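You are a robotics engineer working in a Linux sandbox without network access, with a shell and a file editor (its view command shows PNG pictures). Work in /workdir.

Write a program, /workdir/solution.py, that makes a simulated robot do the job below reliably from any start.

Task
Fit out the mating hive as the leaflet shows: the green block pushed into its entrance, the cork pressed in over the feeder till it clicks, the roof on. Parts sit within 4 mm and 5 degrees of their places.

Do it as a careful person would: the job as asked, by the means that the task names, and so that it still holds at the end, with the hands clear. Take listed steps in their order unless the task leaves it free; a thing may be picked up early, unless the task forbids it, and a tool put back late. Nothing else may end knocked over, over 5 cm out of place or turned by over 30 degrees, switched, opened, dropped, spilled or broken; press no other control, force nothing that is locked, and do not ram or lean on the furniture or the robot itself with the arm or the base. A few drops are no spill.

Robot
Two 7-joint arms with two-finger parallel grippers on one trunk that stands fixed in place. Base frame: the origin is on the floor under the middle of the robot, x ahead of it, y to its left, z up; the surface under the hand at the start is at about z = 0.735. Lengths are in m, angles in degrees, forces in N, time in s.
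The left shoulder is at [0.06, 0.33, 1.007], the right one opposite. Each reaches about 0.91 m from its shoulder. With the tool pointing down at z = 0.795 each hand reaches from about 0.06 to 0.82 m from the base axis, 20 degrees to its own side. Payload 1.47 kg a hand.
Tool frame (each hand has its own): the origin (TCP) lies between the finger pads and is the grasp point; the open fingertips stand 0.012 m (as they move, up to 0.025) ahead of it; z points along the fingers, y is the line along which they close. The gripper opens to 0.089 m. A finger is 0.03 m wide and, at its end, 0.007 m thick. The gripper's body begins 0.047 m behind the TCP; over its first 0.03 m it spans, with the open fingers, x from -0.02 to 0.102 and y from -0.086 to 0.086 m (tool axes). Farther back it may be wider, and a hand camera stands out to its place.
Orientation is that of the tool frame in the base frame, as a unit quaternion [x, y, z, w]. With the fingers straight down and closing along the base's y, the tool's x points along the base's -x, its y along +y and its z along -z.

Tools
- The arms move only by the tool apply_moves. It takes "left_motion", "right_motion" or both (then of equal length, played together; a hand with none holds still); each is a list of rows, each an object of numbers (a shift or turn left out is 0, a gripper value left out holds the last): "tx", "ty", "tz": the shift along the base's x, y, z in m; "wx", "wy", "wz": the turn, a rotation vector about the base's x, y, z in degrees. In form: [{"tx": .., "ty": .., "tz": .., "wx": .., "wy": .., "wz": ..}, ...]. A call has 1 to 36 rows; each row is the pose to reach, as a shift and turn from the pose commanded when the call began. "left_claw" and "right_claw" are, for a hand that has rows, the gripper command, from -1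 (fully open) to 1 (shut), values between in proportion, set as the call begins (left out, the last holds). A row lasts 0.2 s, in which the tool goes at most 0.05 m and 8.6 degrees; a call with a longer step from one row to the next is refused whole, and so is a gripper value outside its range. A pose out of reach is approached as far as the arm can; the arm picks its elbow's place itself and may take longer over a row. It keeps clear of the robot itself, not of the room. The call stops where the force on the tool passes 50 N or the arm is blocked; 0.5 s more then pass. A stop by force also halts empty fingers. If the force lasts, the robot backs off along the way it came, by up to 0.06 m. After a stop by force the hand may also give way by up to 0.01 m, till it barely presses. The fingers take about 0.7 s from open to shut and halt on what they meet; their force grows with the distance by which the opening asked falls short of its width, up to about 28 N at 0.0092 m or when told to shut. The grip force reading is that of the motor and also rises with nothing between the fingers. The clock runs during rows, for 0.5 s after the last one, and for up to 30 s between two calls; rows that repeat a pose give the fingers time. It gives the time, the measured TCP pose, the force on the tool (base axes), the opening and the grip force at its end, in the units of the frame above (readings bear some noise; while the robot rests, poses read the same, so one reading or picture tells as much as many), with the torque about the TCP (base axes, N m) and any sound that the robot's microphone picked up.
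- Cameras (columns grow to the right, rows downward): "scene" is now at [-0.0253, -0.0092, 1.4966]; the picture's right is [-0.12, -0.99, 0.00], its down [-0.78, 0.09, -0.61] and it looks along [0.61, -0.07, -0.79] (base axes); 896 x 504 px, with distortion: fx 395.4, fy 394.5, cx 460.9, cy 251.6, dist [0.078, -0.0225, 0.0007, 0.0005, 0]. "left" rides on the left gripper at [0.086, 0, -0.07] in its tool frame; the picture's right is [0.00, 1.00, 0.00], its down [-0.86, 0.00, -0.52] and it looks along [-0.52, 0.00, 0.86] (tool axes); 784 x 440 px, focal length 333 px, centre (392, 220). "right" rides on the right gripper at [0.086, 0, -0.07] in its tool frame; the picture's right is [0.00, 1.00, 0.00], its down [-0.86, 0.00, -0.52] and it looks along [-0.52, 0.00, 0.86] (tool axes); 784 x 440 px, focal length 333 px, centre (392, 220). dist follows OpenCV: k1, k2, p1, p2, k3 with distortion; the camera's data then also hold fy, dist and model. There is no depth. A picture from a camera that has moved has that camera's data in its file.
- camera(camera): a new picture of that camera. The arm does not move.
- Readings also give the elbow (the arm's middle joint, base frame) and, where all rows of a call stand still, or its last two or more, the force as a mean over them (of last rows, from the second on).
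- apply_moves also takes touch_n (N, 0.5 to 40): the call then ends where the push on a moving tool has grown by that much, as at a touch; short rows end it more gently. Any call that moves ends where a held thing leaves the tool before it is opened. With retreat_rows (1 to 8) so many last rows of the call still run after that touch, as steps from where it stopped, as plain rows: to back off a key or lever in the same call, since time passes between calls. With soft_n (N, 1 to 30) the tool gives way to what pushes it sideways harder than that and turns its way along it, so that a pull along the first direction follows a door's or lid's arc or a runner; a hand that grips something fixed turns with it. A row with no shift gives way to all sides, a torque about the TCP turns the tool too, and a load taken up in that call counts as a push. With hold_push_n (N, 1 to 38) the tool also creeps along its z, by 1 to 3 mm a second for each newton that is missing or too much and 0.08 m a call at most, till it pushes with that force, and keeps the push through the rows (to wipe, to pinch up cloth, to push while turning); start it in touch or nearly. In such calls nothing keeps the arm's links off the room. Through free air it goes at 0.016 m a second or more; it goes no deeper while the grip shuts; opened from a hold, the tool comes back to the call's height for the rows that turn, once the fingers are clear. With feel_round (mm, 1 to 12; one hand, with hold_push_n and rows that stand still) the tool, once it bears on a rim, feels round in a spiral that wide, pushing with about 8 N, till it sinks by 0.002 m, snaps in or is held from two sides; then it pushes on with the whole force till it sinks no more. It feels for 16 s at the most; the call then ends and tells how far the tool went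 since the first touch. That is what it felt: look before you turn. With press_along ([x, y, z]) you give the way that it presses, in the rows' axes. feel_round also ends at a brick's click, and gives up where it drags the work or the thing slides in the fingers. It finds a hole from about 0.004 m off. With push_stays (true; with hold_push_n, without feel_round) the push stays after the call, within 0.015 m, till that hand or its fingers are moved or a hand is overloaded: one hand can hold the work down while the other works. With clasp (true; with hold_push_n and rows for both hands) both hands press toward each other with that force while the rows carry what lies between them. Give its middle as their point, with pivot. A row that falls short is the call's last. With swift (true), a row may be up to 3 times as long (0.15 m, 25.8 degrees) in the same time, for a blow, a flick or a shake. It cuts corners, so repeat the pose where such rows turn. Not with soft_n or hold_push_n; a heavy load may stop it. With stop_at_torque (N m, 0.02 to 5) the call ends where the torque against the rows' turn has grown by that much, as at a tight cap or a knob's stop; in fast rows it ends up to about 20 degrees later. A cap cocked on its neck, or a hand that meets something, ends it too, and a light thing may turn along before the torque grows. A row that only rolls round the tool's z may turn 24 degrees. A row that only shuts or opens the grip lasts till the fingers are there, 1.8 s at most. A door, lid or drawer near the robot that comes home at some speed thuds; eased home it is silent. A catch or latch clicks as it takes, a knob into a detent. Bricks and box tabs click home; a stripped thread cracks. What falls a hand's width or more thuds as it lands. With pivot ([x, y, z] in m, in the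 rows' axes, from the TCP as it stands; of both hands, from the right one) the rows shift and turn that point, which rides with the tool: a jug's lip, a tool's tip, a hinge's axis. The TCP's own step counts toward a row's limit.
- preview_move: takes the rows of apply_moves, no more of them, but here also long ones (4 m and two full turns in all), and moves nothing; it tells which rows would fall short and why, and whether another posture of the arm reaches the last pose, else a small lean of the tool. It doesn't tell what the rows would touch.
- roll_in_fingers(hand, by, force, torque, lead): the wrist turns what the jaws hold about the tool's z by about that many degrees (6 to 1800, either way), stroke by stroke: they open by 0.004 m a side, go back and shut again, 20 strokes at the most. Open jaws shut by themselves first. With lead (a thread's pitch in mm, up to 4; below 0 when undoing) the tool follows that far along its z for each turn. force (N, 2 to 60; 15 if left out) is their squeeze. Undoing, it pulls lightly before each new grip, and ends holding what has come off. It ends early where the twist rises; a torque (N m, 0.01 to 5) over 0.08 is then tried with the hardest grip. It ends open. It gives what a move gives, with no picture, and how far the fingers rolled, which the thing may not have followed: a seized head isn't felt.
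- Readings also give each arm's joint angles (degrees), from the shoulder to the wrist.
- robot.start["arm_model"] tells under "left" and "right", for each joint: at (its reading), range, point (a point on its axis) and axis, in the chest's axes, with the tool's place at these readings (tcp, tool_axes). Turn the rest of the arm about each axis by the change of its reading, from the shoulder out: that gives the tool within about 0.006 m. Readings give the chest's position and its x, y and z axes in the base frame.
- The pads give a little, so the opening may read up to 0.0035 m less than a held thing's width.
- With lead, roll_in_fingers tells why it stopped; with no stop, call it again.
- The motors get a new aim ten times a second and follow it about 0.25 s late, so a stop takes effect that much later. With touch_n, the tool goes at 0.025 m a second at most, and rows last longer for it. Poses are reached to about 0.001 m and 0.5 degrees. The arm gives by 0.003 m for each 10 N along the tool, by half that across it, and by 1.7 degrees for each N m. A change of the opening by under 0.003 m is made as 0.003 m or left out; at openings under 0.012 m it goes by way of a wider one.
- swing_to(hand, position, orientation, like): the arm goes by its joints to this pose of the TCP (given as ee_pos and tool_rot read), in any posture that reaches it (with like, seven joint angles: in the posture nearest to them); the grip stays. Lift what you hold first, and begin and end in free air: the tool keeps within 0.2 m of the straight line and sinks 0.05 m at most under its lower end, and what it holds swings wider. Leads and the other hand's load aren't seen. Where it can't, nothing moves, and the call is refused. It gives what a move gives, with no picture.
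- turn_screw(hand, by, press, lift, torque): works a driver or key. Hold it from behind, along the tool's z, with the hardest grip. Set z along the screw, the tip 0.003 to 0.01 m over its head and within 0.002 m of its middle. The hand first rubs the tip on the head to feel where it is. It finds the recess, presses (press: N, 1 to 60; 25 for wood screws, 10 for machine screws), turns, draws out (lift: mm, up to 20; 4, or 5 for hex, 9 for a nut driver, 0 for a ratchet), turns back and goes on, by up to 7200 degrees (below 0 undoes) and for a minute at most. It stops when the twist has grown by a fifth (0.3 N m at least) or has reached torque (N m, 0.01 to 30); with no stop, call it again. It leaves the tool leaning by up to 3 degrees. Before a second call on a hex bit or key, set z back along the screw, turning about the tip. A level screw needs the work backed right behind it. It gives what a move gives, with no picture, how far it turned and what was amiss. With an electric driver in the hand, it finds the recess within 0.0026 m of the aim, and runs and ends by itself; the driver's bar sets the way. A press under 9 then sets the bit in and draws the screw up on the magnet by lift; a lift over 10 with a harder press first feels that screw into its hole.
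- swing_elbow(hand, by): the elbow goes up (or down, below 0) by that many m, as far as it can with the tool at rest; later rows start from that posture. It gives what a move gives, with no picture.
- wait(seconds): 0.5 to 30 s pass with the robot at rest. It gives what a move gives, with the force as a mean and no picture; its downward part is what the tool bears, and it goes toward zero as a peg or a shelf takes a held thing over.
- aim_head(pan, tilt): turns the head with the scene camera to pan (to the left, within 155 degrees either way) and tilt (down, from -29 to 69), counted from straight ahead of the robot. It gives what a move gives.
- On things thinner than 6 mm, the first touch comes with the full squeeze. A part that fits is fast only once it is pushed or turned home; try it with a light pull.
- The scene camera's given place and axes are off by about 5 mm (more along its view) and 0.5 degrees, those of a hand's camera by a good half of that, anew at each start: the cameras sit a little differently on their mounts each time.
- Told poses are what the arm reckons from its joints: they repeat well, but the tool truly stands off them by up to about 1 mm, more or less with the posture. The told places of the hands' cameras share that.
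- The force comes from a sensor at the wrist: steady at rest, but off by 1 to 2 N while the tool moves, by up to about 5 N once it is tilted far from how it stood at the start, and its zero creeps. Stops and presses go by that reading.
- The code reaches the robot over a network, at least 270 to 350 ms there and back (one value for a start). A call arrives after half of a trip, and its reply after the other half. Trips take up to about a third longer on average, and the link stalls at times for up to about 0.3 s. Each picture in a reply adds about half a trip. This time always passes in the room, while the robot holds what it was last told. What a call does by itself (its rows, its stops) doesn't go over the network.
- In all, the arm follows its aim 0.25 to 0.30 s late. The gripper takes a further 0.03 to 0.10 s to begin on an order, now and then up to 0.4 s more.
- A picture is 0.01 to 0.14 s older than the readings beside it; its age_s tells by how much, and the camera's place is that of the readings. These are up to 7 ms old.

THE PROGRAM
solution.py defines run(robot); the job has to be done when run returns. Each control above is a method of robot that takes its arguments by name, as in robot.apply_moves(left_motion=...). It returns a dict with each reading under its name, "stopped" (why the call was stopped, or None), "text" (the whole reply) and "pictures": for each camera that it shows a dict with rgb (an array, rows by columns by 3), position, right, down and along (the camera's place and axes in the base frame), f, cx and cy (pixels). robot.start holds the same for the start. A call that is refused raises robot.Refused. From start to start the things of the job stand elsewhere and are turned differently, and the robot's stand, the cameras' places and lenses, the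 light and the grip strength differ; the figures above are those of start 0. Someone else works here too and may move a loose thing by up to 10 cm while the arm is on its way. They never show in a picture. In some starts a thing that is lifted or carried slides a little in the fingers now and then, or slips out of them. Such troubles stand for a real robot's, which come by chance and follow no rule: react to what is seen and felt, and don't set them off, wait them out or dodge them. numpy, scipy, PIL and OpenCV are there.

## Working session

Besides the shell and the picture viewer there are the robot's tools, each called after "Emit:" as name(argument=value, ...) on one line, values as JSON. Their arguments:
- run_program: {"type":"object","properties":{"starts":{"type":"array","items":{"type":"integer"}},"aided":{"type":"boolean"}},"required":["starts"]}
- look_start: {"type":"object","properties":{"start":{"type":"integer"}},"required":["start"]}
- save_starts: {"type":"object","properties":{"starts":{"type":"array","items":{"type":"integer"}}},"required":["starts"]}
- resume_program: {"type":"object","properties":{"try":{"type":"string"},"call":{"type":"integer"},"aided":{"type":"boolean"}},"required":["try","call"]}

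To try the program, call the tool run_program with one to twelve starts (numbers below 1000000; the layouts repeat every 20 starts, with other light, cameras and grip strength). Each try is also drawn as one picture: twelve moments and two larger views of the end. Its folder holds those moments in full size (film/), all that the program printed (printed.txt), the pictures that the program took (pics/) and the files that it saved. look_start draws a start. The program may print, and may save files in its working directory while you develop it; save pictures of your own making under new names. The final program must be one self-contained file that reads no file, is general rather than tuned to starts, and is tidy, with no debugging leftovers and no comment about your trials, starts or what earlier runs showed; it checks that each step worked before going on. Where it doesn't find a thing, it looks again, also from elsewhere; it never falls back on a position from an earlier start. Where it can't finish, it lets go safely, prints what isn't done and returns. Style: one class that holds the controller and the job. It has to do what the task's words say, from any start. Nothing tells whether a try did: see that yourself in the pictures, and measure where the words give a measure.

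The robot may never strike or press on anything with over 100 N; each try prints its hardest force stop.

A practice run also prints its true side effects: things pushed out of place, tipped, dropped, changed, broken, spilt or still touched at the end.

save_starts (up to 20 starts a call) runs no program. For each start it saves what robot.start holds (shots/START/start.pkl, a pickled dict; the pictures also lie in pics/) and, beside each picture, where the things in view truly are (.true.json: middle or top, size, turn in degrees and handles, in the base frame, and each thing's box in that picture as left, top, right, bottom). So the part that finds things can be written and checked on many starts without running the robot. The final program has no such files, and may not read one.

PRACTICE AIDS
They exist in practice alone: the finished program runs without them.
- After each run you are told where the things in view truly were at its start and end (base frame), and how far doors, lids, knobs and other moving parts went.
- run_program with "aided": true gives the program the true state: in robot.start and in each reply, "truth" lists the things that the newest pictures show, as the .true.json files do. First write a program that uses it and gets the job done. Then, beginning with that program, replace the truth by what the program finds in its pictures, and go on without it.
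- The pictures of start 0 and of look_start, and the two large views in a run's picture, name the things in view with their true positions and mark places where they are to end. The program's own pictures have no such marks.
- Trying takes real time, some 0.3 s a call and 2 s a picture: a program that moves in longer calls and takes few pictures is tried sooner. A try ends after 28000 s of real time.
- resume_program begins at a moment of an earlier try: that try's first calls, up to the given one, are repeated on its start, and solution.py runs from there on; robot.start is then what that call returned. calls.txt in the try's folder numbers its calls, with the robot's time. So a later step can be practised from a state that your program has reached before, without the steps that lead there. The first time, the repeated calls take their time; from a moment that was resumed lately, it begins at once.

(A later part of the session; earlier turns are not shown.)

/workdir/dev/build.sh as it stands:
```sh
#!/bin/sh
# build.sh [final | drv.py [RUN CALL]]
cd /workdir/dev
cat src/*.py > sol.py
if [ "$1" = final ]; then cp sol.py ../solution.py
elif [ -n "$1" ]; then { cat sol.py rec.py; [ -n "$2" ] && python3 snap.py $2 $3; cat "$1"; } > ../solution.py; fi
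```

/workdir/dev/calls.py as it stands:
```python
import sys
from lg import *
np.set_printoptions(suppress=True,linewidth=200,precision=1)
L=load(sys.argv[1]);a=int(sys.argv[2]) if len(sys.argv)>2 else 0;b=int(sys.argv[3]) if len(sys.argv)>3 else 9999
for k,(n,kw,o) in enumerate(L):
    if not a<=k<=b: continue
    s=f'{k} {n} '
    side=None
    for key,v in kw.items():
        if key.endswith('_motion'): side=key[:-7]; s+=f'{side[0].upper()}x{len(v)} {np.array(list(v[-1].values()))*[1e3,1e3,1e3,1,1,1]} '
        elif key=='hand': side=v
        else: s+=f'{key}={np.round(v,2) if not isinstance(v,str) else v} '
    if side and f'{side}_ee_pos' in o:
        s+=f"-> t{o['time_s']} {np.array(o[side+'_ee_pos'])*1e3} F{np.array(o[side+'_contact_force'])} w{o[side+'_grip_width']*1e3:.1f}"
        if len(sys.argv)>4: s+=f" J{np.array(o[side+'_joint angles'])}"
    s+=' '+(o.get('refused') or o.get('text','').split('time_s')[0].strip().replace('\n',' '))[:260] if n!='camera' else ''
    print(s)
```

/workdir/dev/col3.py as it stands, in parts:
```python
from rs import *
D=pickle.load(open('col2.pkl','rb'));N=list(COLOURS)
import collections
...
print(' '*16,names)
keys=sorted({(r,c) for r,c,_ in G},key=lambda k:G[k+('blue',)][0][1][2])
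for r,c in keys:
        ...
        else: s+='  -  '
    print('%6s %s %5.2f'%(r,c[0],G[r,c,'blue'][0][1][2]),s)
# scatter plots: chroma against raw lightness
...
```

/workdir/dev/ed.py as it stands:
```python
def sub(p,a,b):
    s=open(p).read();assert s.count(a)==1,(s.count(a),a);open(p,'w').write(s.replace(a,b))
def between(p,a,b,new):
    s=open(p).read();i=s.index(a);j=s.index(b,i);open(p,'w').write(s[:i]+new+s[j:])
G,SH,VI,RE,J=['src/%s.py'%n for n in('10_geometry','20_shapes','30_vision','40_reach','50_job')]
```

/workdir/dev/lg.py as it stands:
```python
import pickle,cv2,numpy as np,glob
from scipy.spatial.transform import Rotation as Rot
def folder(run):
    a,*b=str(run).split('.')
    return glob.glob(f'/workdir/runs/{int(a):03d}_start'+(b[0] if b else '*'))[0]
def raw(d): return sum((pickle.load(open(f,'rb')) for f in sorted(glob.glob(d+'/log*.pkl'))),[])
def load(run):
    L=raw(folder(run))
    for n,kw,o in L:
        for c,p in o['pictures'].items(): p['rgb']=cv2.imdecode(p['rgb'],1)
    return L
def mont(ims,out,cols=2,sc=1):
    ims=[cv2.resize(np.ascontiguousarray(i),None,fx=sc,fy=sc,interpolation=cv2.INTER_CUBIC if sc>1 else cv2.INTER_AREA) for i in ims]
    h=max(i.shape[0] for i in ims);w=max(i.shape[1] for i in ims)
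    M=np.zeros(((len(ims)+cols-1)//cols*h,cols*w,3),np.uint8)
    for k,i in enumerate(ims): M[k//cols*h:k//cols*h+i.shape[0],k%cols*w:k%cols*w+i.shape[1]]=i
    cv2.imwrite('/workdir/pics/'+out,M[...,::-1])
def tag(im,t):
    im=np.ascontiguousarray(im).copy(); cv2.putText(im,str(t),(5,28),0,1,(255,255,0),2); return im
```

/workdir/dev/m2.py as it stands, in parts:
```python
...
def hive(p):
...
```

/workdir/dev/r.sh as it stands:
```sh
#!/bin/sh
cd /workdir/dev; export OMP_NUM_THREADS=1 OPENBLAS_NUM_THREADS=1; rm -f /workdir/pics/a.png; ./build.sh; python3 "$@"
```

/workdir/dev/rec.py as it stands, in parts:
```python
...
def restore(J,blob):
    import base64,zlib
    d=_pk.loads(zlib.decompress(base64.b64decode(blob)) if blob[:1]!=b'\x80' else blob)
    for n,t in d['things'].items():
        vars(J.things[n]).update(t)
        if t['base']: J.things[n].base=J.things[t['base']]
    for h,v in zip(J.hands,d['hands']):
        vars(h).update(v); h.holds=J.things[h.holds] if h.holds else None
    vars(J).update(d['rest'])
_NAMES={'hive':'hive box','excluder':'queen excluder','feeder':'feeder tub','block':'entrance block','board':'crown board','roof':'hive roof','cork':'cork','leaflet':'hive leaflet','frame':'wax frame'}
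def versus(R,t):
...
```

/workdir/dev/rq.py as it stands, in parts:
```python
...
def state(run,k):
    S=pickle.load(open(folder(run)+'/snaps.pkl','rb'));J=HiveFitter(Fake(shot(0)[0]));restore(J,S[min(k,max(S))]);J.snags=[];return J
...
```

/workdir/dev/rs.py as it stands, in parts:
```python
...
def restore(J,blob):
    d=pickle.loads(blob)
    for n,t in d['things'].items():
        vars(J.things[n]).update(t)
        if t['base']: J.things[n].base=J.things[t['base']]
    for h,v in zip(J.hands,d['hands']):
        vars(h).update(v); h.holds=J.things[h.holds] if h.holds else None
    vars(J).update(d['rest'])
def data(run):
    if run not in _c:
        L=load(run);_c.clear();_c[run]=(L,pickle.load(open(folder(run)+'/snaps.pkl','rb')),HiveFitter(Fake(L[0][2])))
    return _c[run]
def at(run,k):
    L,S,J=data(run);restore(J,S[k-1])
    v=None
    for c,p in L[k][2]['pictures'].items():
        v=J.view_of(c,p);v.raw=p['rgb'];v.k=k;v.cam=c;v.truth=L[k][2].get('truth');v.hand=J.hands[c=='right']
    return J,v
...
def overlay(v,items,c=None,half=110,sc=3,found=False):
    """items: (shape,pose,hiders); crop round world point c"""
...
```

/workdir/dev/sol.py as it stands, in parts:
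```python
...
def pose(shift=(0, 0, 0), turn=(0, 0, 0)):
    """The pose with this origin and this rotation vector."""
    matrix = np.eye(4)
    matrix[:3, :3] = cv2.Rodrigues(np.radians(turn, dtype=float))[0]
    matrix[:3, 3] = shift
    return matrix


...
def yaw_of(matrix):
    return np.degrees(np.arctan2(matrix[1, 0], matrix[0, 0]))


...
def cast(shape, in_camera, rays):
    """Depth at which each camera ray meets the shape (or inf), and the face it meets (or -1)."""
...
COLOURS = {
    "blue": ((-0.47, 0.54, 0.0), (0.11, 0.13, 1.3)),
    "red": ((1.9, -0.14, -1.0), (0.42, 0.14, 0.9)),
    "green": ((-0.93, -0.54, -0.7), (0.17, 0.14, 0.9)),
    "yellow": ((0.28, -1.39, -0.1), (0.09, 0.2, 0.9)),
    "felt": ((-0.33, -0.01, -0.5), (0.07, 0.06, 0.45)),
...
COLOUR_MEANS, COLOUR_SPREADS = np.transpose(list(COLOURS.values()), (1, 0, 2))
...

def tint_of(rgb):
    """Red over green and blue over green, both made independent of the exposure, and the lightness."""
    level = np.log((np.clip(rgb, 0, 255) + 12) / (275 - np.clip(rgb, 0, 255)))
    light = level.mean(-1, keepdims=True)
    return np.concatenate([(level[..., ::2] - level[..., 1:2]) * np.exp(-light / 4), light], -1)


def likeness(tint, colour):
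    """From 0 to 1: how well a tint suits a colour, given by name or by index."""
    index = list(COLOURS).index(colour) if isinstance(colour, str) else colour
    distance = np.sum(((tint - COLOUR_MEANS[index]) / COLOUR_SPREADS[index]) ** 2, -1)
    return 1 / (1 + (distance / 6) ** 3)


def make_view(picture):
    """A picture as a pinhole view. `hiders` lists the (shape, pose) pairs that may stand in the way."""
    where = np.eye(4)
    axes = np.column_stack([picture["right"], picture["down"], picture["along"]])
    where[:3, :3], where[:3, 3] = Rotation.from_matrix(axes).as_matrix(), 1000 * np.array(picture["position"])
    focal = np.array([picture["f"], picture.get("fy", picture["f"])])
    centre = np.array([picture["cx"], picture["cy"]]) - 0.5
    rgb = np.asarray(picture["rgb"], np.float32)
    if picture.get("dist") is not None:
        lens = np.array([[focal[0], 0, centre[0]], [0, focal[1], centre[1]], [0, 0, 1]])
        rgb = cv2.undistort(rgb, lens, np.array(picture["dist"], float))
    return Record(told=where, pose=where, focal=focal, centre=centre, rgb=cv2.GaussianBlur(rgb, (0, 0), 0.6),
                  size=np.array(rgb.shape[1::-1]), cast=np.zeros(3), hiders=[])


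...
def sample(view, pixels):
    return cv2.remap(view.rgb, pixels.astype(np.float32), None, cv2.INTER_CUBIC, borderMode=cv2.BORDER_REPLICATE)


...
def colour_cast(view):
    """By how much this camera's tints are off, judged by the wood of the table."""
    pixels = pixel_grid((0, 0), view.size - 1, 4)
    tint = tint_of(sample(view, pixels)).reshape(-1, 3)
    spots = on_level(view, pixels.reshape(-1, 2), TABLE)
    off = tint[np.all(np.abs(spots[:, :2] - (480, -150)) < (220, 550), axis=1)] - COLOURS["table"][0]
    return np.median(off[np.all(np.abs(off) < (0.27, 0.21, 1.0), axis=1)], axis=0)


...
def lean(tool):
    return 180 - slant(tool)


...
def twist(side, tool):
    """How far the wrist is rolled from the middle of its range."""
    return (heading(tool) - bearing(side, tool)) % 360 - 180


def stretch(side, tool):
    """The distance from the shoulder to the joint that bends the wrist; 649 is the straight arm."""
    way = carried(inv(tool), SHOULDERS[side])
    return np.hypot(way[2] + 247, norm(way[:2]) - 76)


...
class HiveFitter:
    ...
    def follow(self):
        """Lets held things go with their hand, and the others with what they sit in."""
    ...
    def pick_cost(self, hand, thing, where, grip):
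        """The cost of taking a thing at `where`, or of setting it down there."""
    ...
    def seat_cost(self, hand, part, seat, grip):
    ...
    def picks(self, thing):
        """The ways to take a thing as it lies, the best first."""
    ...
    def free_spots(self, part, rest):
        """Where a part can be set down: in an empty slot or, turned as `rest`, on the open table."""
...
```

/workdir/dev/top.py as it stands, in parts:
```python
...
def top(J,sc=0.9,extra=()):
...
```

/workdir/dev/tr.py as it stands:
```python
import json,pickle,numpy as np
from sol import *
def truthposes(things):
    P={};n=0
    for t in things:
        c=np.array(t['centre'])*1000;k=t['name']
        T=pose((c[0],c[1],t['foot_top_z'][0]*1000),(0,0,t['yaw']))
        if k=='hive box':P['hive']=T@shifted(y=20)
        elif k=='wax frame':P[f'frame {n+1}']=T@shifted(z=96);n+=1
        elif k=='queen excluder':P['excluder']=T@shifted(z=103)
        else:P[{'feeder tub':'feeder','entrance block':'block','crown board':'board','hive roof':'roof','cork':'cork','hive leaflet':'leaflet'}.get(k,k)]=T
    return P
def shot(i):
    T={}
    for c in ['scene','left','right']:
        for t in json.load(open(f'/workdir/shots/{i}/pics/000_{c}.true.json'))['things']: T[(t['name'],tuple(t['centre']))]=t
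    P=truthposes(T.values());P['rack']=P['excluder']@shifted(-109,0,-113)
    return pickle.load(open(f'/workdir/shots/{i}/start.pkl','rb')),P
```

```bash
cd /workdir/dev; sed -i "s/keys=sorted({(r,c) for r,c,_ in G},key=lambda k:G\[k+('blue',)\]\[0\]\[1\]\[2\])/CA={(r,c):cast for r,c,_,_,_,cast in D};keys=sorted(CA,key=lambda k:CA[k][2])/; s/G\[r,c,'blue'\]\[0\]\[1\]\[2\]/CA[r,c][2]/" col3.py; ./r.sh col3.py
```

```text
                 ['blue', 'green', 'red', 'yellow', 'pine', 'beech', 'cork', 'felt', 'white', 'steel', 'wax', 'ply']
 26.45 l -0.48  0.99 0.93 0.85 0.98 0.92 0.94 0.86 0.96 0.73 0.83 0.65 0.92
 20.25 l -0.46  0.98 0.95 0.88 1.00 0.93 0.92 0.97 0.98 0.75 0.69 0.68 0.89
 26.50 l -0.43  0.98 0.91 0.89 0.99 0.96 0.92 0.97 1.00 0.71 0.91 0.94 0.94
 20.25 r -0.38  0.98 0.93 0.84 0.99 0.95 0.94 0.96 0.98 0.83 0.86 0.95 0.93
 20.30 l -0.30  0.97 0.95 0.88 0.98 0.96 0.92 0.98 1.00 0.75 0.77 0.61 0.81
 26.41 r -0.30  0.98 0.97 0.87 0.96 0.97 0.95 0.98 0.99 0.85 0.81 0.89 0.86
 26.41 l -0.29  0.98  -   0.86 0.90 0.96 0.94 0.99 1.00 0.72 0.84 0.53 0.79
 20.30 r -0.26  0.99 0.65 0.85 0.96 0.95 0.93 0.96 1.00 0.88 0.78 0.91 0.92
 20.23 r -0.25  0.95 0.82 0.86 0.98 0.98 0.89 0.96 0.99 0.79 0.69 0.76 0.80
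 26.50 r -0.24  0.99 0.85 0.84 0.97 0.91 0.91 0.96 1.00 0.80 0.87 0.96 0.92
 26.49 r -0.23  0.98 0.91 0.87 0.97 0.97 0.94 0.95 0.98 0.77 0.72 0.67 0.85
 26.49 l -0.22  0.75 0.91 0.98 0.99 0.99 0.92 0.99 0.26 0.88 0.96 0.83 0.87
 20.32 r -0.22  0.92 0.91 0.80 0.98 0.95 0.94 0.96 1.00 0.77 0.62 0.90 0.91
 20.36 r -0.21  0.92 0.93 0.84 0.99 0.97 0.93 0.93 0.96 0.82 0.87 0.49 0.83
 20.36 l -0.20  0.97 1.00 0.94 0.97 0.95 0.91 0.95 0.92 0.88 0.80 0.87 0.94
 21.27 l -0.19  0.98 0.96 0.90 0.97 0.97 0.95 0.92 1.00 0.78 0.83 0.62 0.87
 20.26 r -0.19  0.92 0.82 0.74 0.98 0.97 0.91 0.95 0.99 0.80 0.73 0.77 0.81
 20.38 l -0.18  0.95 0.94 0.93 0.98 0.93 0.88 0.96 1.00 0.77 0.79 0.66 0.86
 26.44 r -0.17  0.98 0.84 0.83 0.98 0.97 0.96 0.96 1.00 0.83 0.78 0.81 0.90
 20.32 l -0.17  0.98 0.96 0.84 0.99 0.93 0.91 0.99 1.00 0.83 0.74 0.64 0.88
 21.27 r -0.17  0.98 0.92 0.84 0.93 0.98 0.96 0.96 0.96 0.85 0.65 0.85 0.84
 20.26 l -0.13  0.95 0.98 0.86 0.98 0.92 0.96 0.87 0.71 0.71 0.72 0.83 0.81
 26.47 l -0.11  0.92 0.86 0.86 0.98 0.95 0.95 0.98 0.99 0.81 0.63 0.76 0.80
 26.46 r -0.10  0.97 0.86 0.78 0.99 0.95 0.96 0.94 0.99 0.81 0.63 0.63 0.88
 26.45 r -0.09  0.95 0.83 0.93 1.00 0.97 0.91 0.98 0.99 0.82 0.72 0.93 0.86
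 20.22 l -0.08  0.97 0.97 0.89 0.99 0.90 0.90 0.92 1.00 0.74 0.84 0.74 0.81
 26.44 l -0.04  0.98 0.96 0.87 0.98 0.93 0.93 0.93 1.00 0.71 0.82 0.80 0.90
 20.22 r  0.01  0.92 0.95 0.90 0.98 0.92 0.95 0.97 1.00 0.81 0.82 0.57 0.78
 20.23 l  0.02  0.96 0.95 0.86 0.90 0.97 0.93 0.83 1.00 0.66 0.51 0.47 0.82
 26.51 r  0.03  0.95 0.93 0.86 0.88 0.94 0.87 0.88 0.98 0.82 0.79 0.58 0.82
 26.46 l  0.03   -   0.99 0.98  -   0.91 0.93 0.95  -   0.42 0.88 0.84  -  
 20.21 l  0.05  0.91 0.80 0.91 0.87 0.83 0.92 0.92 0.99 0.79 0.99  -   0.84
 20.24 l  0.06  1.00 0.88 0.95 0.84 0.98 0.90 0.99 0.71 0.60 0.93 0.99 0.86
 26.47 r  0.06  0.96 0.91 0.89 0.98 0.86 0.91 0.95 0.99 0.81 0.83 0.84 0.86
 20.38 r  0.08  0.94 0.62 0.83 1.00 0.97 0.95 0.94 1.00 0.84 0.71 0.63 0.84
 26.42 r  0.08  0.72 0.93 0.89 0.94 0.77 0.79 0.63 0.99 0.80 0.89 0.60 0.85
 26.51 l  0.09  0.98 0.96 0.80 0.78 0.90 0.89 0.95  -   0.76 0.62 0.82 0.84
 20.24 r  0.10  0.96 0.62 0.80 0.96 0.95 0.94 0.90 0.98 0.78 0.66 0.62 0.86
 26.40 r  0.11  0.95 0.92 0.77 1.00 0.95 0.96 0.89 0.99 0.82 0.65 0.86 0.87
 26.42 l  0.14  0.86 0.92 0.82 0.95 0.84 0.92 0.93 0.99 0.76 0.78 0.76 0.87
 26.48 r  0.19  0.91 0.23 0.86  -   0.98 0.95 0.92 0.99 0.84 0.63 0.94 0.91
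 26.48 l  0.23  0.99 0.88 0.81 0.94 0.96 0.93 0.99 0.97 0.61 0.74 0.84 0.88
 26.40 l  0.26  0.99 0.90 0.97 0.96 0.96 0.93 0.94 0.76 0.68 0.92 0.86 0.94
 20.21 r  0.33  0.94 0.94 0.97 0.96 0.85 0.93 0.90 0.99 0.80 0.92 0.98 0.87
 21.20 r  0.40  0.95 0.95 0.74 0.98 0.87 0.93 0.93 0.98 0.74 0.66 0.74 0.89
 26.43 r  0.42  0.75 0.88 0.80 0.98 0.68 0.84 0.89 0.99 0.75 0.71 0.87 0.85
 26.43 l  0.45  0.87 0.95 0.83 0.99 0.88 0.92 0.95 0.95 0.71 0.55 0.60 0.79
 21.20 l  0.55  0.55 0.93 0.95 0.89 0.56 0.88 0.94 0.86 0.75 0.85 0.86 0.60
```

View /workdir/pics/a.png

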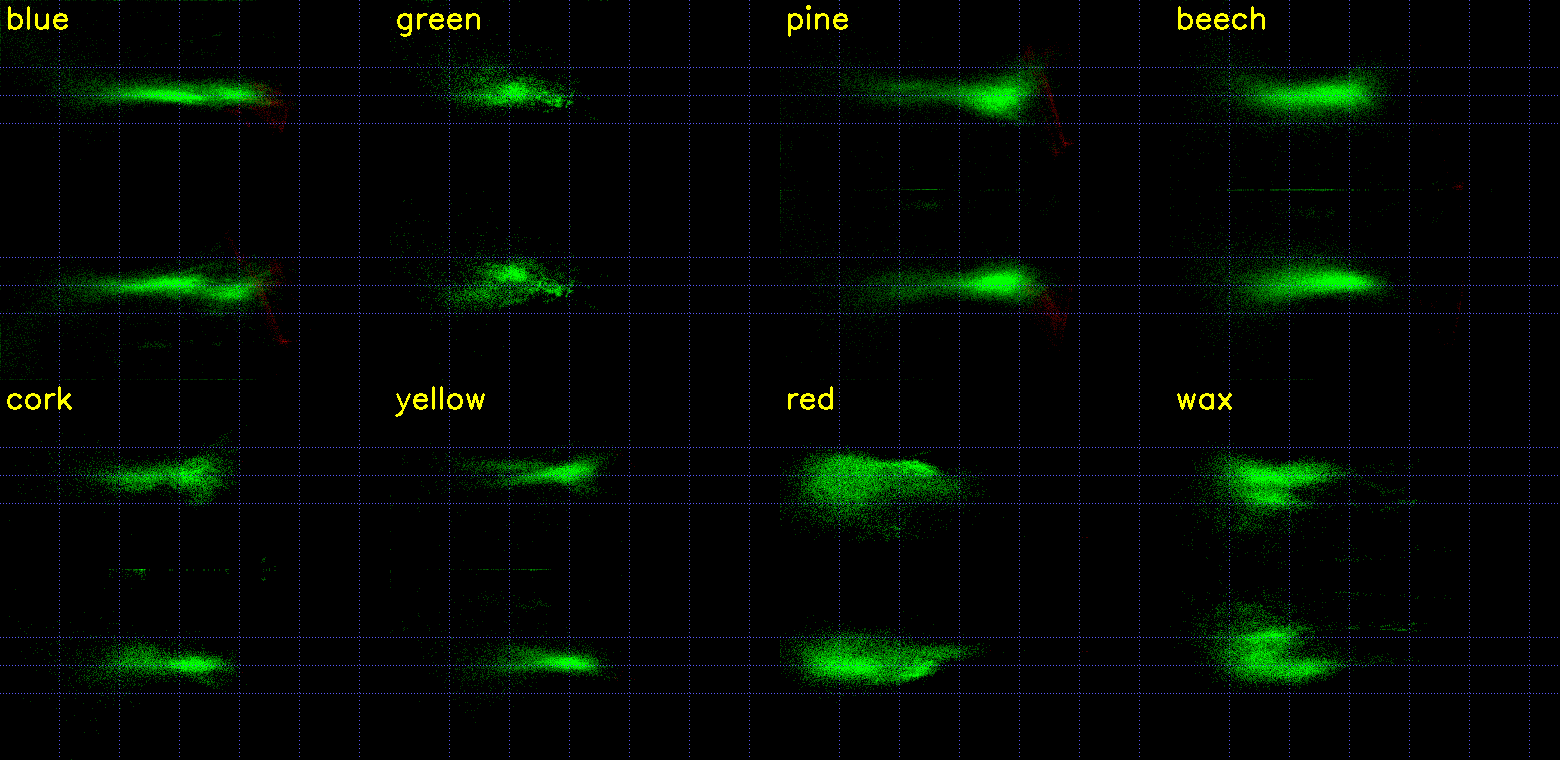

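```bash
cd /workdir/dev; cat > col4.py <<'E'
from rs import *
D=pickle.load(open('col2.pkl','rb'));N=list(COLOURS)
def lk(rgb,cast,c,mode):
    t=tint_of(rgb)-cast;i=N.index(c)
    w={0:1,1:1+2*np.maximum(t[:,2:]-0.7,0),2:1+1.5*np.clip((rgb.max(1,keepdims=True)-215)/40,0,1)**2,3:1+1.5*np.maximum(t[:,2:]-0.8,0),4:1+1.5*np.maximum(t[:,2:]+cast[2]-1.0,0)}[mode]
    d=np.sum(((t-COLOUR_MEANS[i])/COLOUR_SPREADS[i]/w)**2,-1);return 1/(1+(d/6)**3)
for sel in [lambda r,c:(r,c) in(('26.43','right'),('21.20','left')),lambda r,c:(r,c)==('26.42','right'),lambda r,c:True]:
  for mode in range(5):
    s=''
    for a,b in [(x,x) for x in('blue','pine','beech','cork','white','green')]+[('pine','white'),('white','pine'),('white','blue'),('blue','white'),('pine','cork'),('pine','beech'),('steel','pine')]:
        s+=' %s/%s %.2f'%(a[:3],b[:3],np.mean(np.concatenate([lk(r,cast,b,mode) for run,cam,k,ci,r,cast in D if N[ci]==a and sel(run,cam)])))
    print(mode,s)
E
./r.sh col4.py
```

```text
0  blu/blu 0.71 pin/pin 0.65 bee/bee 0.85 cor/cor 0.89 whi/whi 0.75 gre/gre 0.90 pin/whi 0.00 whi/pin 0.01 whi/blu 0.04 blu/whi 0.00 pin/cor 0.34 pin/bee 0.24 ste/pin 0.07
1  blu/blu 0.89 pin/pin 0.93 bee/bee 0.88 cor/cor 0.89 whi/whi 0.79 gre/gre 0.90 pin/whi 0.15 whi/pin 0.20 whi/blu 0.40 blu/whi 0.12 pin/cor 0.69 pin/bee 0.61 ste/pin 0.08
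2  blu/blu 0.92 pin/pin 0.93 bee/bee 0.88 cor/cor 0.92 whi/whi 0.78 gre/gre 0.90 pin/whi 0.10 whi/pin 0.06 whi/blu 0.19 blu/whi 0.10 pin/cor 0.65 pin/bee 0.59 ste/pin 0.07
3  blu/blu 0.86 pin/pin 0.90 bee/bee 0.86 cor/cor 0.89 whi/whi 0.78 gre/gre 0.90 pin/whi 0.06 whi/pin 0.11 whi/blu 0.28 blu/whi 0.06 pin/cor 0.57 pin/bee 0.47 ste/pin 0.07
4  blu/blu 0.90 pin/pin 0.93 bee/bee 0.88 cor/cor 0.90 whi/whi 0.79 gre/gre 0.90 pin/whi 0.12 whi/pin 0.16 whi/blu 0.37 blu/whi 0.10 pin/cor 0.68 pin/bee 0.61 ste/pin 0.07
0  blu/blu 0.72 pin/pin 0.77 bee/bee 0.79 cor/cor 0.63 whi/whi 0.80 gre/gre 0.93 pin/whi 0.06 whi/pin 0.01 whi/blu 0.03 blu/whi 0.06 pin/cor 0.30 pin/bee 0.24 ste/pin 0.01
1  blu/blu 0.74 pin/pin 0.79 bee/bee 0.80 cor/cor 0.63 whi/whi 0.81 gre/gre 0.93 pin/whi 0.08 whi/pin 0.09 whi/blu 0.16 blu/whi 0.14 pin/cor 0.42 pin/bee 0.37 ste/pin 0.01
2  blu/blu 0.73 pin/pin 0.78 bee/bee 0.79 cor/cor 0.63 whi/whi 0.81 gre/gre 0.93 pin/whi 0.06 whi/pin 0.01 whi/blu 0.04 blu/whi 0.08 pin/cor 0.33 pin/bee 0.28 ste/pin 0.01
3  blu/blu 0.73 pin/pin 0.78 bee/bee 0.79 cor/cor 0.63 whi/whi 0.81 gre/gre 0.93 pin/whi 0.06 whi/pin 0.04 whi/blu 0.09 blu/whi 0.09 pin/cor 0.36 pin/bee 0.30 ste/pin 0.01
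4  blu/blu 0.73 pin/pin 0.78 bee/bee 0.79 cor/cor 0.63 whi/whi 0.81 gre/gre 0.93 pin/whi 0.06 whi/pin 0.03 whi/blu 0.08 blu/whi 0.08 pin/cor 0.33 pin/bee 0.27 ste/pin 0.01
0  blu/blu 0.94 pin/pin 0.92 bee/bee 0.92 cor/cor 0.93 whi/whi 0.79 gre/gre 0.92 pin/whi 0.01 whi/pin 0.01 whi/blu 0.03 blu/whi 0.01 pin/cor 0.41 pin/bee 0.32 ste/pin 0.05
1  blu/blu 0.96 pin/pin 0.95 bee/bee 0.92 cor/cor 0.93 whi/whi 0.80 gre/gre 0.92 pin/whi 0.03 whi/pin 0.08 whi/blu 0.16 blu/whi 0.04 pin/cor 0.51 pin/bee 0.44 ste/pin 0.05
2  blu/blu 0.95 pin/pin 0.95 bee/bee 0.92 cor/cor 0.93 whi/whi 0.80 gre/gre 0.92 pin/whi 0.01 whi/pin 0.02 whi/blu 0.05 blu/whi 0.02 pin/cor 0.44 pin/bee 0.36 ste/pin 0.05
3  blu/blu 0.95 pin/pin 0.95 bee/bee 0.92 cor/cor 0.93 whi/whi 0.80 gre/gre 0.92 pin/whi 0.01 whi/pin 0.04 whi/blu 0.10 blu/whi 0.02 pin/cor 0.46 pin/bee 0.39 ste/pin 0.05
4  blu/blu 0.95 pin/pin 0.95 bee/bee 0.92 cor/cor 0.93 whi/whi 0.80 gre/gre 0.92 pin/whi 0.02 whi/pin 0.04 whi/blu 0.08 blu/whi 0.02 pin/cor 0.44 pin/bee 0.36 ste/pin 0.05
```

```bash
cd /workdir/dev; cat > e.py <<'E'
from ed import *
between(VI,'def tint_of','def make_view','''def tint_of(rgb):
    """Red over green and blue over green, both made independent of the exposure, the lightness, and the glare."""
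    level = np.log((np.clip(rgb, 0, 255) + 12) / (275 - np.clip(rgb, 0, 255)))
    light = level.mean(-1, keepdims=True)
    glare = np.clip((rgb.max(-1, keepdims=True) - 215) / 40, 0, 1) ** 2
    return np.concatenate([(level[..., ::2] - level[..., 1:2]) * np.exp(-light / 4), light, glare], -1)


def likeness(tint, colour):
    """From 0 to 1: how well a tint suits a colour, given by name or by index. Glare makes a tint vaguer."""
    index = list(COLOURS).index(colour) if isinstance(colour, str) else colour
    spread = COLOUR_SPREADS[index] * (1 + 1.5 * tint[..., 3:])
    distance = np.sum(((tint[..., :3] - COLOUR_MEANS[index]) / spread) ** 2, -1)
    return 1 / (1 + (distance / 6) ** 3)


''')
sub(VI,'cast=np.zeros(3)','cast=np.zeros(4)')
sub(VI,'tint = tint_of(sample(view, pixels)).reshape(-1, 3)','tint = tint_of(sample(view, pixels))[..., :3].reshape(-1, 3)')
sub(VI,'return np.median(off[np.all(np.abs(off) < (0.27, 0.21, 1.0), axis=1)], axis=0)','return np.r_[np.median(off[np.all(np.abs(off) < (0.27, 0.21, 1.0), axis=1)], axis=0), 0]')
sub('rs.py',"    vars(J).update(d['rest'])\n","    vars(J).update(d['rest']);J.casts={k:np.r_[v[:3],0] for k,v in J.casts.items()}\n")
sub('rec.py',"    vars(J).update(d['rest'])\n","    vars(J).update(d['rest']);J.casts={k:np.r_[v[:3],0] for k,v in J.casts.items()}\n")
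E
python3 e.py; for r in 014 017 019 020 021 026; do for d in ../runs/${r}_*; do grep -A3 -H "slipped out" $d/dev.txt | grep -E "slipped|PIN" | cut -c9-170; done; done; for r in 014 017 019 020 021 026; do ls -d ../runs/${r}_* | wc -l; done
```

```text
014_start0/dev.txt:!! SETBACK 61 the feeder slipped out of the fingers
014_start0/dev.txt:!! SETBACK 79 the feeder slipped out of the fingers
014_start0/dev.txt:!! SETBACK 189 the frame 4 slipped out of the fingers
014_start6/dev.txt:!! SETBACK 96 the frame 1 slipped out of the fingers
017_start0/dev.txt:!! SETBACK 43 the excluder slipped out of the fingers
017_start0/dev.txt-   61 t177 PIN excluder [630.1 -28.9 785. ] [629.3 -26.8 744.7 | 128.0 126.5 0.1] slant 180 err -0.7 0.2 0.2 yaw 0.4 tilt 0 cpu 9
017_start14/dev.txt:!! SETBACK 40 the excluder slipped out of the fingers
017_start14/dev.txt-   58 t171 PIN excluder [529.   69.5 785. ] [530.0 72.3 847.0 | -0.1 -0.0 -89.7] slant 0 err -1.0 0.2 -0.5 yaw 0.3 tilt 0 cpu 9
017_start8/dev.txt:!! SETBACK 21 the block slipped out of the fingers
017_start8/dev.txt-   39 t131 PIN block [376.6 159.6 785. ] [378.2 159.1 755.3 | 160.2 79.5 1.1] slant 179 err -0.5 -0.0 -1.7 yaw -0.2 tilt 180 cpu 7
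017_start8/dev.txt:!! SETBACK 169 the frame 1 slipped out of the fingers
017_start8/dev.txt-   189 t540 PIN frame 1 [ 624.1 -210.6  785. ] [627.6 -237.0 900.3 | 30.6 2.0 6.8] slant 31 err -0.5 -0.8 -0.0 yaw 0.0 tilt 31 cpu 10
020_start21/dev.txt:!! SETBACK 151 the excluder slipped out of the fingers
020_start21/dev.txt-   169 t371 PIN excluder [ 515.3 -182.1  785. ] [530.0 -130.6 764.3 | -73.3 -75.3 -92.4] slant 90 err 1.4 0.7 0.1 yaw 1.3 tilt 90 cpu 9
020_start23/dev.txt:!! SETBACK 260 the roof slipped out of the fingers
020_start23/dev.txt-   277 t654 PIN roof [ 515.8 -508.5  785. ] [515.0 -504.5 735.1 | -0.1 0.4 -142.3] slant 0 err 0.1 -1.7 0.1 yaw -0.3 tilt 0 cpu 7
020_start26/dev.txt:!! SETBACK 58 the excluder slipped out of the fingers
020_start26/dev.txt-   75 t228 PIN excluder [477.4 -67.4 785. ] [481.4 -77.1 847.7 | 0.1 -0.1 89.6] slant 0 err 0.4 -0.1 0.2 yaw -0.4 tilt 0 cpu 10
020_start26/dev.txt:!! SETBACK 118 the frame 1 slipped out of the fingers
020_start26/dev.txt-   135 t379 PIN frame 1 [ 500.5 -208.6  785. ] [509.9 -257.0 865.6 | 69.0 -62.4 84.3] slant 82 err 0.3 -0.2 -0.7 yaw -0.7 tilt 83 cpu 12
020_start26/dev.txt:!! SETBACK 147 the frame 1 slipped out of the fingers
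020_start26/dev.txt-   165 t468 PIN frame 1 [ 324.8 -132.   785. ] [330.4 -179.9 749.7 | 63.8 67.1 -69.4] slant 85 err 0.1 -1.1 -0.3 yaw -1.7 tilt 85 cpu 7
020_start31/dev.txt:!! SETBACK 171 the frame 3 slipped out of the fingers
020_start31/dev.txt-   189 t450 PIN frame 3 [578.1  71.5 785. ] [608.6 37.1 835.4 | 110.1 -63.5 95.9] slant 103 err -0.3 0.2 -0.4 yaw 0.2 tilt 103 cpu 11
020_start32/dev.txt:!! SETBACK 154 the frame 4 slipped out of the fingers
020_start32/dev.txt-   172 t425 PIN frame 4 [481.4 144.7 785. ] [482.8 144.2 848.9 | 0.0 0.1 -88.9] slant 0 err -0.2 0.3 -0.1 yaw 0.1 tilt 0 cpu 9
020_start38/dev.txt:!! SETBACK 45 the excluder slipped out of the fingers
020_start38/dev.txt-   63 t186 PIN excluder [478.    1.5 785. ] [482.1 14.1 848.1 | 3.7 -3.8 90.0] slant 5 err 0.2 -0.6 0.7 yaw 0.1 tilt 5 cpu 9
020_start38/dev.txt:!! SETBACK 172 the frame 4 slipped out of the fingers
020_start38/dev.txt-   189 t464 PIN frame 4 [489.9 -79.4 785. ] [483.7 -53.6 863.7 | 1.9 3.1 93.7] slant 3 err 0.0 -0.3 -0.2 yaw -0.3 tilt 3 cpu 11
020_start38/dev.txt:!! SETBACK 269 the roof slipped out of the fingers
020_start38/dev.txt-   287 t694 PIN roof [ 450.  -491.2  785. ] [447.1 -493.7 735.0 | 0.1 -0.2 41.8] slant 0 err 1.0 -0.8 0.0 yaw -0.2 tilt 0 cpu 7
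021_start20/dev.txt:!! SETBACK 191 the cork slipped out of the fingers
021_start20/dev.txt-   208 t524 PIN cork [ 437.9 -121.5  785. ] [438.0 -122.0 734.9 | 1.2 2.0 -68.7] slant 2 err 0.2 -0.4 -0.1 yaw -2.7 tilt 0 cpu 7
021_start21/dev.txt:!! SETBACK 579 the frame 4 slipped out of the fingers
021_start21/dev.txt-   597 t1435 PIN frame 4 [601.3  34.6 785. ] [643.9 28.4 747.6 | -145.4 10.8 -103.2] slant 109 err -0.3 -0.1 -0.5 yaw 0.0 tilt 109 cpu 10
021_start23/dev.txt:!! SETBACK 144 the excluder slipped out of the fingers
021_start23/dev.txt-   161 t425 PIN excluder [639.3 -37.2 785. ] [691.8 -39.4 785.6 | 75.2 65.5 75.5] slant 90 err 0.3 -1.7 -0.4 yaw 0.3 tilt 90 cpu 10
021_start27/dev.txt:!! SETBACK 192 the roof slipped out of the fingers
021_start27/dev.txt-   209 t517 PIN roof [ 460.8 -502.3  785. ] [467.2 -500.2 734.7 | -0.1 0.3 -34.6] slant 0 err 0.4 -1.2 -0.3 yaw 0.4 tilt 0 cpu 8
021_start27/dev.txt:!! SETBACK 234 the roof slipped out of the fingers
021_start27/dev.txt-   251 t628 PIN roof [ 415.  -448.7  785. ] [411.9 -449.0 734.1 | 0.5 0.3 137.5] slant 0 err 0.2 -1.0 -0.9 yaw -0.5 tilt 0 cpu 9
021_start27/dev.txt:!! SETBACK 257 the roof slipped out of the fingers
021_start27/dev.txt-   274 t704 PIN roof [ 412.  -447.2  785. ] [411.7 -449.0 734.3 | -0.1 0.2 -38.7] slant 0 err -0.1 -1.0 -0.7 yaw 0.3 tilt 0 cpu 8
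026_start47/dev.txt:!! SETBACK 48 the excluder slipped out of the fingers
026_start47/dev.txt-   66 t195 PIN excluder [ 514.5 -222.2  785. ] [519.8 -225.2 849.8 | -0.4 -0.1 88.4] slant 0 err 1.1 -1.4 0.3 yaw 0.4 tilt 0 cpu 8
026_start50/dev.txt:!! SETBACK 25 the block slipped out of the fingers
026_start50/dev.txt-   43 t136 PIN block [258.5 -26.9 785. ] [259.0 -26.0 756.0 | -179.4 0.2 -0.4] slant 179 err 0.0 -1.9 -1.0 yaw -0.1 tilt 180 cpu 6
026_start50/dev.txt:!! SETBACK 137 the frame 1 slipped out of the fingers
026_start50/dev.txt-   154 t419 PIN frame 1 [517.3 -37.2 785. ] [518.1 -36.8 829.5 | -0.2 -0.2 -89.6] slant 0 err 0.1 -1.9 -1.5 yaw 0.4 tilt 0 cpu 10
026_start50/dev.txt:!! SETBACK 333 the frame 1 slipped out of the fingers
026_start51/dev.txt:!! SETBACK 61 the block slipped out of the fingers
026_start51/dev.txt-   79 t228 PIN block [ 625.1 -244.9  785. ] [626.3 -248.0 746.3 | -1.1 -0.1 113.8] slant 1 err 0.2 1.1 -0.7 yaw 0.8 tilt 0 cpu 7
026_start51/dev.txt:!! SETBACK 111 the excluder slipped out of the fingers
026_start51/dev.txt-   128 t350 PIN excluder [577.7 -27.1 785. ] [579.1 -27.3 847.6 | 0.1 -0.1 90.1] slant 0 err 0.1 0.8 0.1 yaw 0.1 tilt 0 cpu 9
026_start51/dev.txt:!! SETBACK 207 the frame 3 slipped out of the fingers
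026_start51/dev.txt-   225 t577 PIN frame 3 [581.1 103.1 785. ] [579.8 102.4 849.0 | 0.3 0.5 -90.2] slant 1 err -1.3 -0.2 -0.0 yaw -0.2 tilt 0 cpu 8
10
5
1
12
6
12
```

```bash
cd /workdir/dev; cat top.py; cat > x.py <<'E'
from rq import *
J=state('26.51',263);b=J.things['board']
print(J.hive.pose[:3,3],yaw_of(J.hive.pose),b.pose[:3,3],yaw_of(b.pose))
for h in J.hands:
  for g in b.grips:
    t=b.pose@g.tool;s=J.hive.pose@b.seats[0]@g.tool
    print(h.side,'lean %.0f'%lean(t),'pick tw %.0f st %.0f c %.1f'%(twist(h.side,t),stretch(h.side,t),J.pick_cost(h,b,b.pose,g)),'| seat tw %.0f st %.0f c %.1f'%(twist(h.side,s),stretch(h.side,s),J.seat_cost(h,b,b.seats[0],g)))
print(len(list(J.free_spots(b,np.eye(4)))),len(J.picks(J.hive)))
mont([top(J)],'a.png',1)
E
./r.sh x.py
```

```text
from t3 import *
def top(J,sc=0.9,extra=()):
    im=np.full((int(800*sc),int(1100*sc),3),255,np.uint8)
    def px(p): return np.c_[(450-p[:,1])*sc,(950-p[:,0])*sc].astype(np.int32)
    cv2.polylines(im,[px(J.ground.points[J.ground.vertices])],True,(200,200,200))
    for t in J.obstacles():
        for c,cs in t.solids:
            cv2.polylines(im,[cv2.convexHull(px(carried(t.pose,cs)))],True,{'blue':(200,0,0),'green':(0,160,0),'yellow':(0,190,190),'red':(0,0,255)}.get(c,(0,0,0)))
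    for p in extra: 
        for q in px(p): cv2.circle(im,tuple(map(int,q)),1,(255,0,255))
    return im
if __name__=='__main__':
    ims=[top(job(int(i)),0.7) for i in sys.argv[1:]]
    from lg import mont
    mont([i[...,::-1] for i in ims],'a.png',2)
[ 521.94 -227.2   735.75] 92.02708205757592 [ 385.88 -258.5   736.11] -91.99479733236633
left lean 0 pick tw 149 st 597 c inf | seat tw -38 st 661 c inf
left lean 0 pick tw -31 st 597 c inf | seat tw 142 st 661 c inf
left lean 15 pick tw 149 st 658 c inf | seat tw -38 st 607 c 1.0
left lean 15 pick tw -31 st 542 c inf | seat tw 143 st 718 c inf
right lean 0 pick tw 76 st 258 c inf | seat tw -100 st 418 c 0.3
right lean 0 pick tw -104 st 258 c inf | seat tw 80 st 418 c 0.2
right lean 15 pick tw 76 st 248 c inf | seat tw -101 st 434 c 0.3
right lean 15 pick tw -105 st 281 c inf | seat tw 80 st 408 c 0.2
0 0
```

View /workdir/pics/a.png

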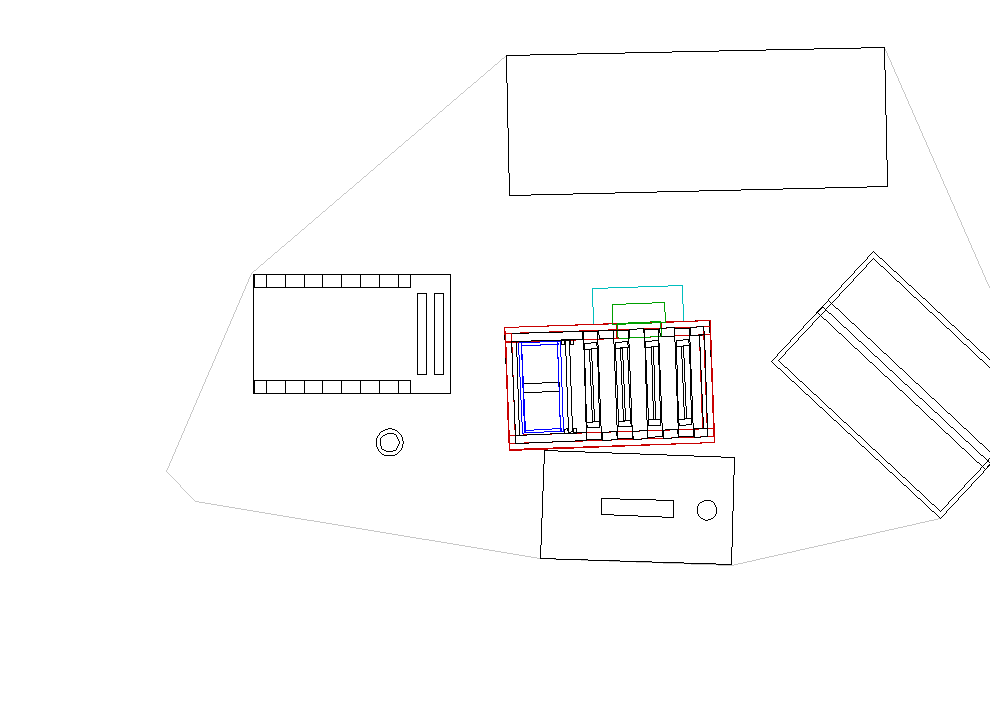

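```bash
cd /workdir/dev; sed -n '/79 t228 PLAN/,/PLAN excl/p' ../runs/026_start51/dev.txt | cut -c1-200; python3 calls.py 26.51 81 104 | cut -c1-220; python3 calls.py 26.43 17 23 | cut -c1-200;  python3 calls.py 26.48 212 218 | cut -c1-200; cat > x.py <<'E'
from rs import *
ims=[]
for k in (81,87,90,36):
    J,v=at('26.51',k);L,S,_=data('26.51');restore(J,S[k]);J.follow();b=J.things['block']
    ims.append(overlay(v,[(b.shape,b.pose,v.hiders)],None,(300,200),1.3))
mont(ims,'a.png',2)
E
./r.sh x.py
```

```text
79 t228 PLAN block : block right lean 16 cost 2.5  cpu 0
   81 t238 obs block moved 0.7 0.3 sh 0.88 col 0.96 n 123 err -0.3 0.6 -0.7 yaw 1.0 tilt 0
   84 t249 took w58.0 [ 0.2 -0.1  0.3]
   87 t253 held [0.2 -0.0 0.2 | -0.1 0.2 0.2] w58.0 err -1.6 0.4 2.9 yaw 0.7 tilt 17
   87 t253 obs hive moved 1.0 1.2 sh 0.92 col 0.95 n 595 err 1.5 0.3 0.7 yaw -0.0 tilt 0
   90 t261 held [-0.0 -0.0 -0.0 | -0.0 -0.0 0.0] w58.0 err -2.2 0.4 3.3 yaw -0.1 tilt 17
   93 t268 let go at [-35.2 -69.9 19.5 | -0.0 -0.2 0.1] [ 0.3  0.4 -2.2]
   98 t275 inspect [-36.2 -79.0 11.4 | -1.4 1.8 1.8] err 0.4 0.3 0.0 yaw 1.1 tilt 0 | hive err 1.2 0.6 0.7 yaw 0.3 tilt 0
   105 t293 inspect [-35.2 -70.8 12.1 | -0.1 -0.0 -0.0] err 1.2 0.7 0.5 yaw -0.0 tilt 0 | hive err 1.3 0.1 0.4 yaw -0.0 tilt 0
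105 t293 PLAN excluder : excluder right lean 0 cost 0.4  cpu 0
81 camera camera=right 
82 apply_moves right_claw=-0.8 Rx4 [-0.6 -0.1  0.1 -0.   0.   0.3] -> t240.7 [ 645.5 -239.1  906.2] F[-0.2  0.6  0. ] w79.6 
83 apply_moves touch_n=4.0 Rx27 [   0.     0.  -130.3    0.    -0.    -0. ] -> t246.9 [ 645.  -239.4  775.9] F[-0.1  0.   0. ] w79.6 
84 apply_moves right_claw=1.0 Rx1 [ 0.  0.  0.  0. -0. -0.] -> t248.9 [ 645.1 -239.5  776.2] F[ 0.2 -0.1  0.3] w58.0 
85 apply_moves Rx7 [  0.    0.  130.9   0.   -0.   -0. ] -> t251.3 [ 645.3 -239.4  907.1] F[-0.4  0.1  0.1] w58.0 
86 apply_moves Rx4 [-19.  -20.2  -0.6   0.7   0.8 -22.3] -> t253.2 [ 626.1 -260.   907.3] F[-0.6 -0.1  0.4] w58.0 
87 camera camera=right 
88 apply_moves Rx1 [22.3  1.6  1.   0.1  0.2  1.3] -> t255.2 [ 649.2 -258.3  907.1] F[-0.2  0.   0.2] w58.0 
89 apply_moves touch_n=4.0 Rx25 [   0.     0.  -123.2   -0.    -0.     0. ] -> t261.1 [ 648.5 -257.8  785. ] F[-0.3 -0.2  2.1] w58.0 
90 camera camera=right 
91 apply_moves Rx2 [-0.3  0.7 -3.2  0.1  0.  -0.1] -> t263.2 [ 648.6 -257.8  784.9] F[-0.7 -2.   7.6] w58.0 
92 apply_moves touch_n=2 Rx9 [ -0.   0. -10.  -0.  -0.  -0.] -> t264.8 [ 648.6 -257.7  784.3] F[-0.2  0.3  0.7] w58.0 
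93 apply_moves Rx12 [-23.   -1.1   0.3  -0.   -0.   -0. ] -> t268.0 [ 625.4 -258.5  784.5] F[ 0.3  0.4 -2.2] w58.0 
94 apply_moves right_claw=-0.42 Rx1 [ 0.  0.  0. -0. -0. -0.] -> t269.3 [ 625.4 -258.5  784.5] F[-0.2  0.4  0.6] w62.8 
95 apply_moves Rx4 [ 0.  -0.1 25.  -0.  -0.  -0. ] -> t271.8 [ 625.3 -257.3  809.6] F[-0.2  0.3  0.6] w62.8 
96 apply_moves Rx5 [ 0.   0.  99.9 -0.  -0.  -0. ] -> t273.7 [ 625.1 -257.6  909.5] F[-0.5  0.   0. ] w62.8 
97 apply_moves right_claw=-1.0 Rx4 [-0.6  0.8 28.3  0.2  0.1  0.1] -> t275.4 [ 624.8 -257.2  937.7] F[ 0.  -0.1 -0.1] w88.8 
98 camera camera=right 
99 apply_moves right_claw=1.0 Rx4 [ 23.8  -0.  -28.4  -0.4  -0.3  -0.7] -> t277.9 [ 649.2 -256.8  909.7] F[-0.3  0.1  0.6] w0.0 
100 apply_moves touch_n=4.0 Rx26 [   0.     0.  -128.5    0.    -0.    -0. ] -> t284.0 [ 648.9 -256.6  781. ] F[-0.4  0.2  0.9] w0.0 
101 apply_moves Rx11 [-15.8  -0.6   0.    0.   -0.   -0. ] -> t287.0 [ 633.6 -257.5  780.6] F[ 1.4 -0.2  0.9] w0.0 
102 apply_moves Rx3 [ 6.   0.2 -0.   0.  -0.  -0. ] -> t288.6 [ 639.1 -257.7  781. ] F[-0.7 -0.1  0.4] w0.0 
103 apply_moves Rx7 [  0.    0.  128.5   0.   -0.   -0. ] -> t290.9 [ 638.3 -257.5  910. ] F[-0.3 -0.2  0.3] w0.0 
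104 apply_moves right_claw=-1.0 Rx4 [-0.   0.3  0.1 -0.1  0.4  0.2] -> t292.6 [ 638.9 -256.6  909.6] F[-0.4 -0.1  0.2] w88.8 
17 camera camera=left 
18 apply_moves left_claw=-0.8 Lx4 [-1.2  3.8 -0.4  0.   0.   0.5] -> t68.3 [377.6 106.6 910. ] F[-0.1 -0.1  0.1] w79.9 
19 apply_moves touch_n=4.0 Lx30 [   0.     0.  -147.5   -0.    -0.    -0. ] -> t75.2 [378.  106.  762.8] F[-0.6  0.2 -0.2] w79.9 
20 apply_moves left_claw=1.0 Lx1 [ 0.  0.  0. -0. -0. -0.] -> t76.8 [377.7 105.7 763.7] F[-0.7 -0.1  4. ] w0.0 
21 apply_moves left_claw=-0.8 Lx1 [ 0.  0.  0. -0. -0. -0.] -> t78.6 [378.  105.5 763.2] F[-0.2 -0.2  0.3] w79.9 
22 apply_moves Lx3 [-0. -0. 25. -0. -0. -0.] -> t80.0 [377.7 105.9 787.4] F[-0.1 -0.2  0. ] w79.9 
23 apply_moves Lx7 [  0.    0.  122.5  -0.   -0.   -0. ] -> t82.3 [376.9 106.  910. ] F[-0.1 -0.5  0.1] w79.9 
212 camera camera=right 
213 apply_moves right_claw=0.01 Rx6 [ -0.   -0.2  -4.1 -11.   16.7   6.5] -> t488.6 [ 481.1 -454.8  918. ] F[-0.6 -0.1 -0.3] w44.3 
214 apply_moves touch_n=4.0 Rx19 [  0.    0.  -93.2  -0.    0.   -0. ] -> t493.2 [ 480.5 -454.8  824.8] F[ 0.2 -0.2 -0.5] w44.3 
215 apply_moves right_claw=1.0 Rx1 [ 0.  0.  0. -0.  0. -0.] -> t494.6 [ 480.5 -454.1  824.6] F[-0.1  0.1 -0.1] w0.0 
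216 apply_moves right_claw=0.01 Rx1 [ 0.  0.  0. -0.  0. -0.] -> t496.1 [ 480.5 -454.1  824.6] F[-0.2  0.1  0. ] w44.0 
217 apply_moves Rx3 [-0.  0. 25. -0.  0. -0.] -> t497.5 [ 481.  -454.5  849.5] F[-0.5  0.2 -0.4] w44.0 
218 apply_moves Rx4 [ 0.   0.  68.2 -0.   0.  -0. ] -> t499.1 [ 480.2 -454.9  918.1] F[ 0.   0.1 -0.1] w44.0 
```

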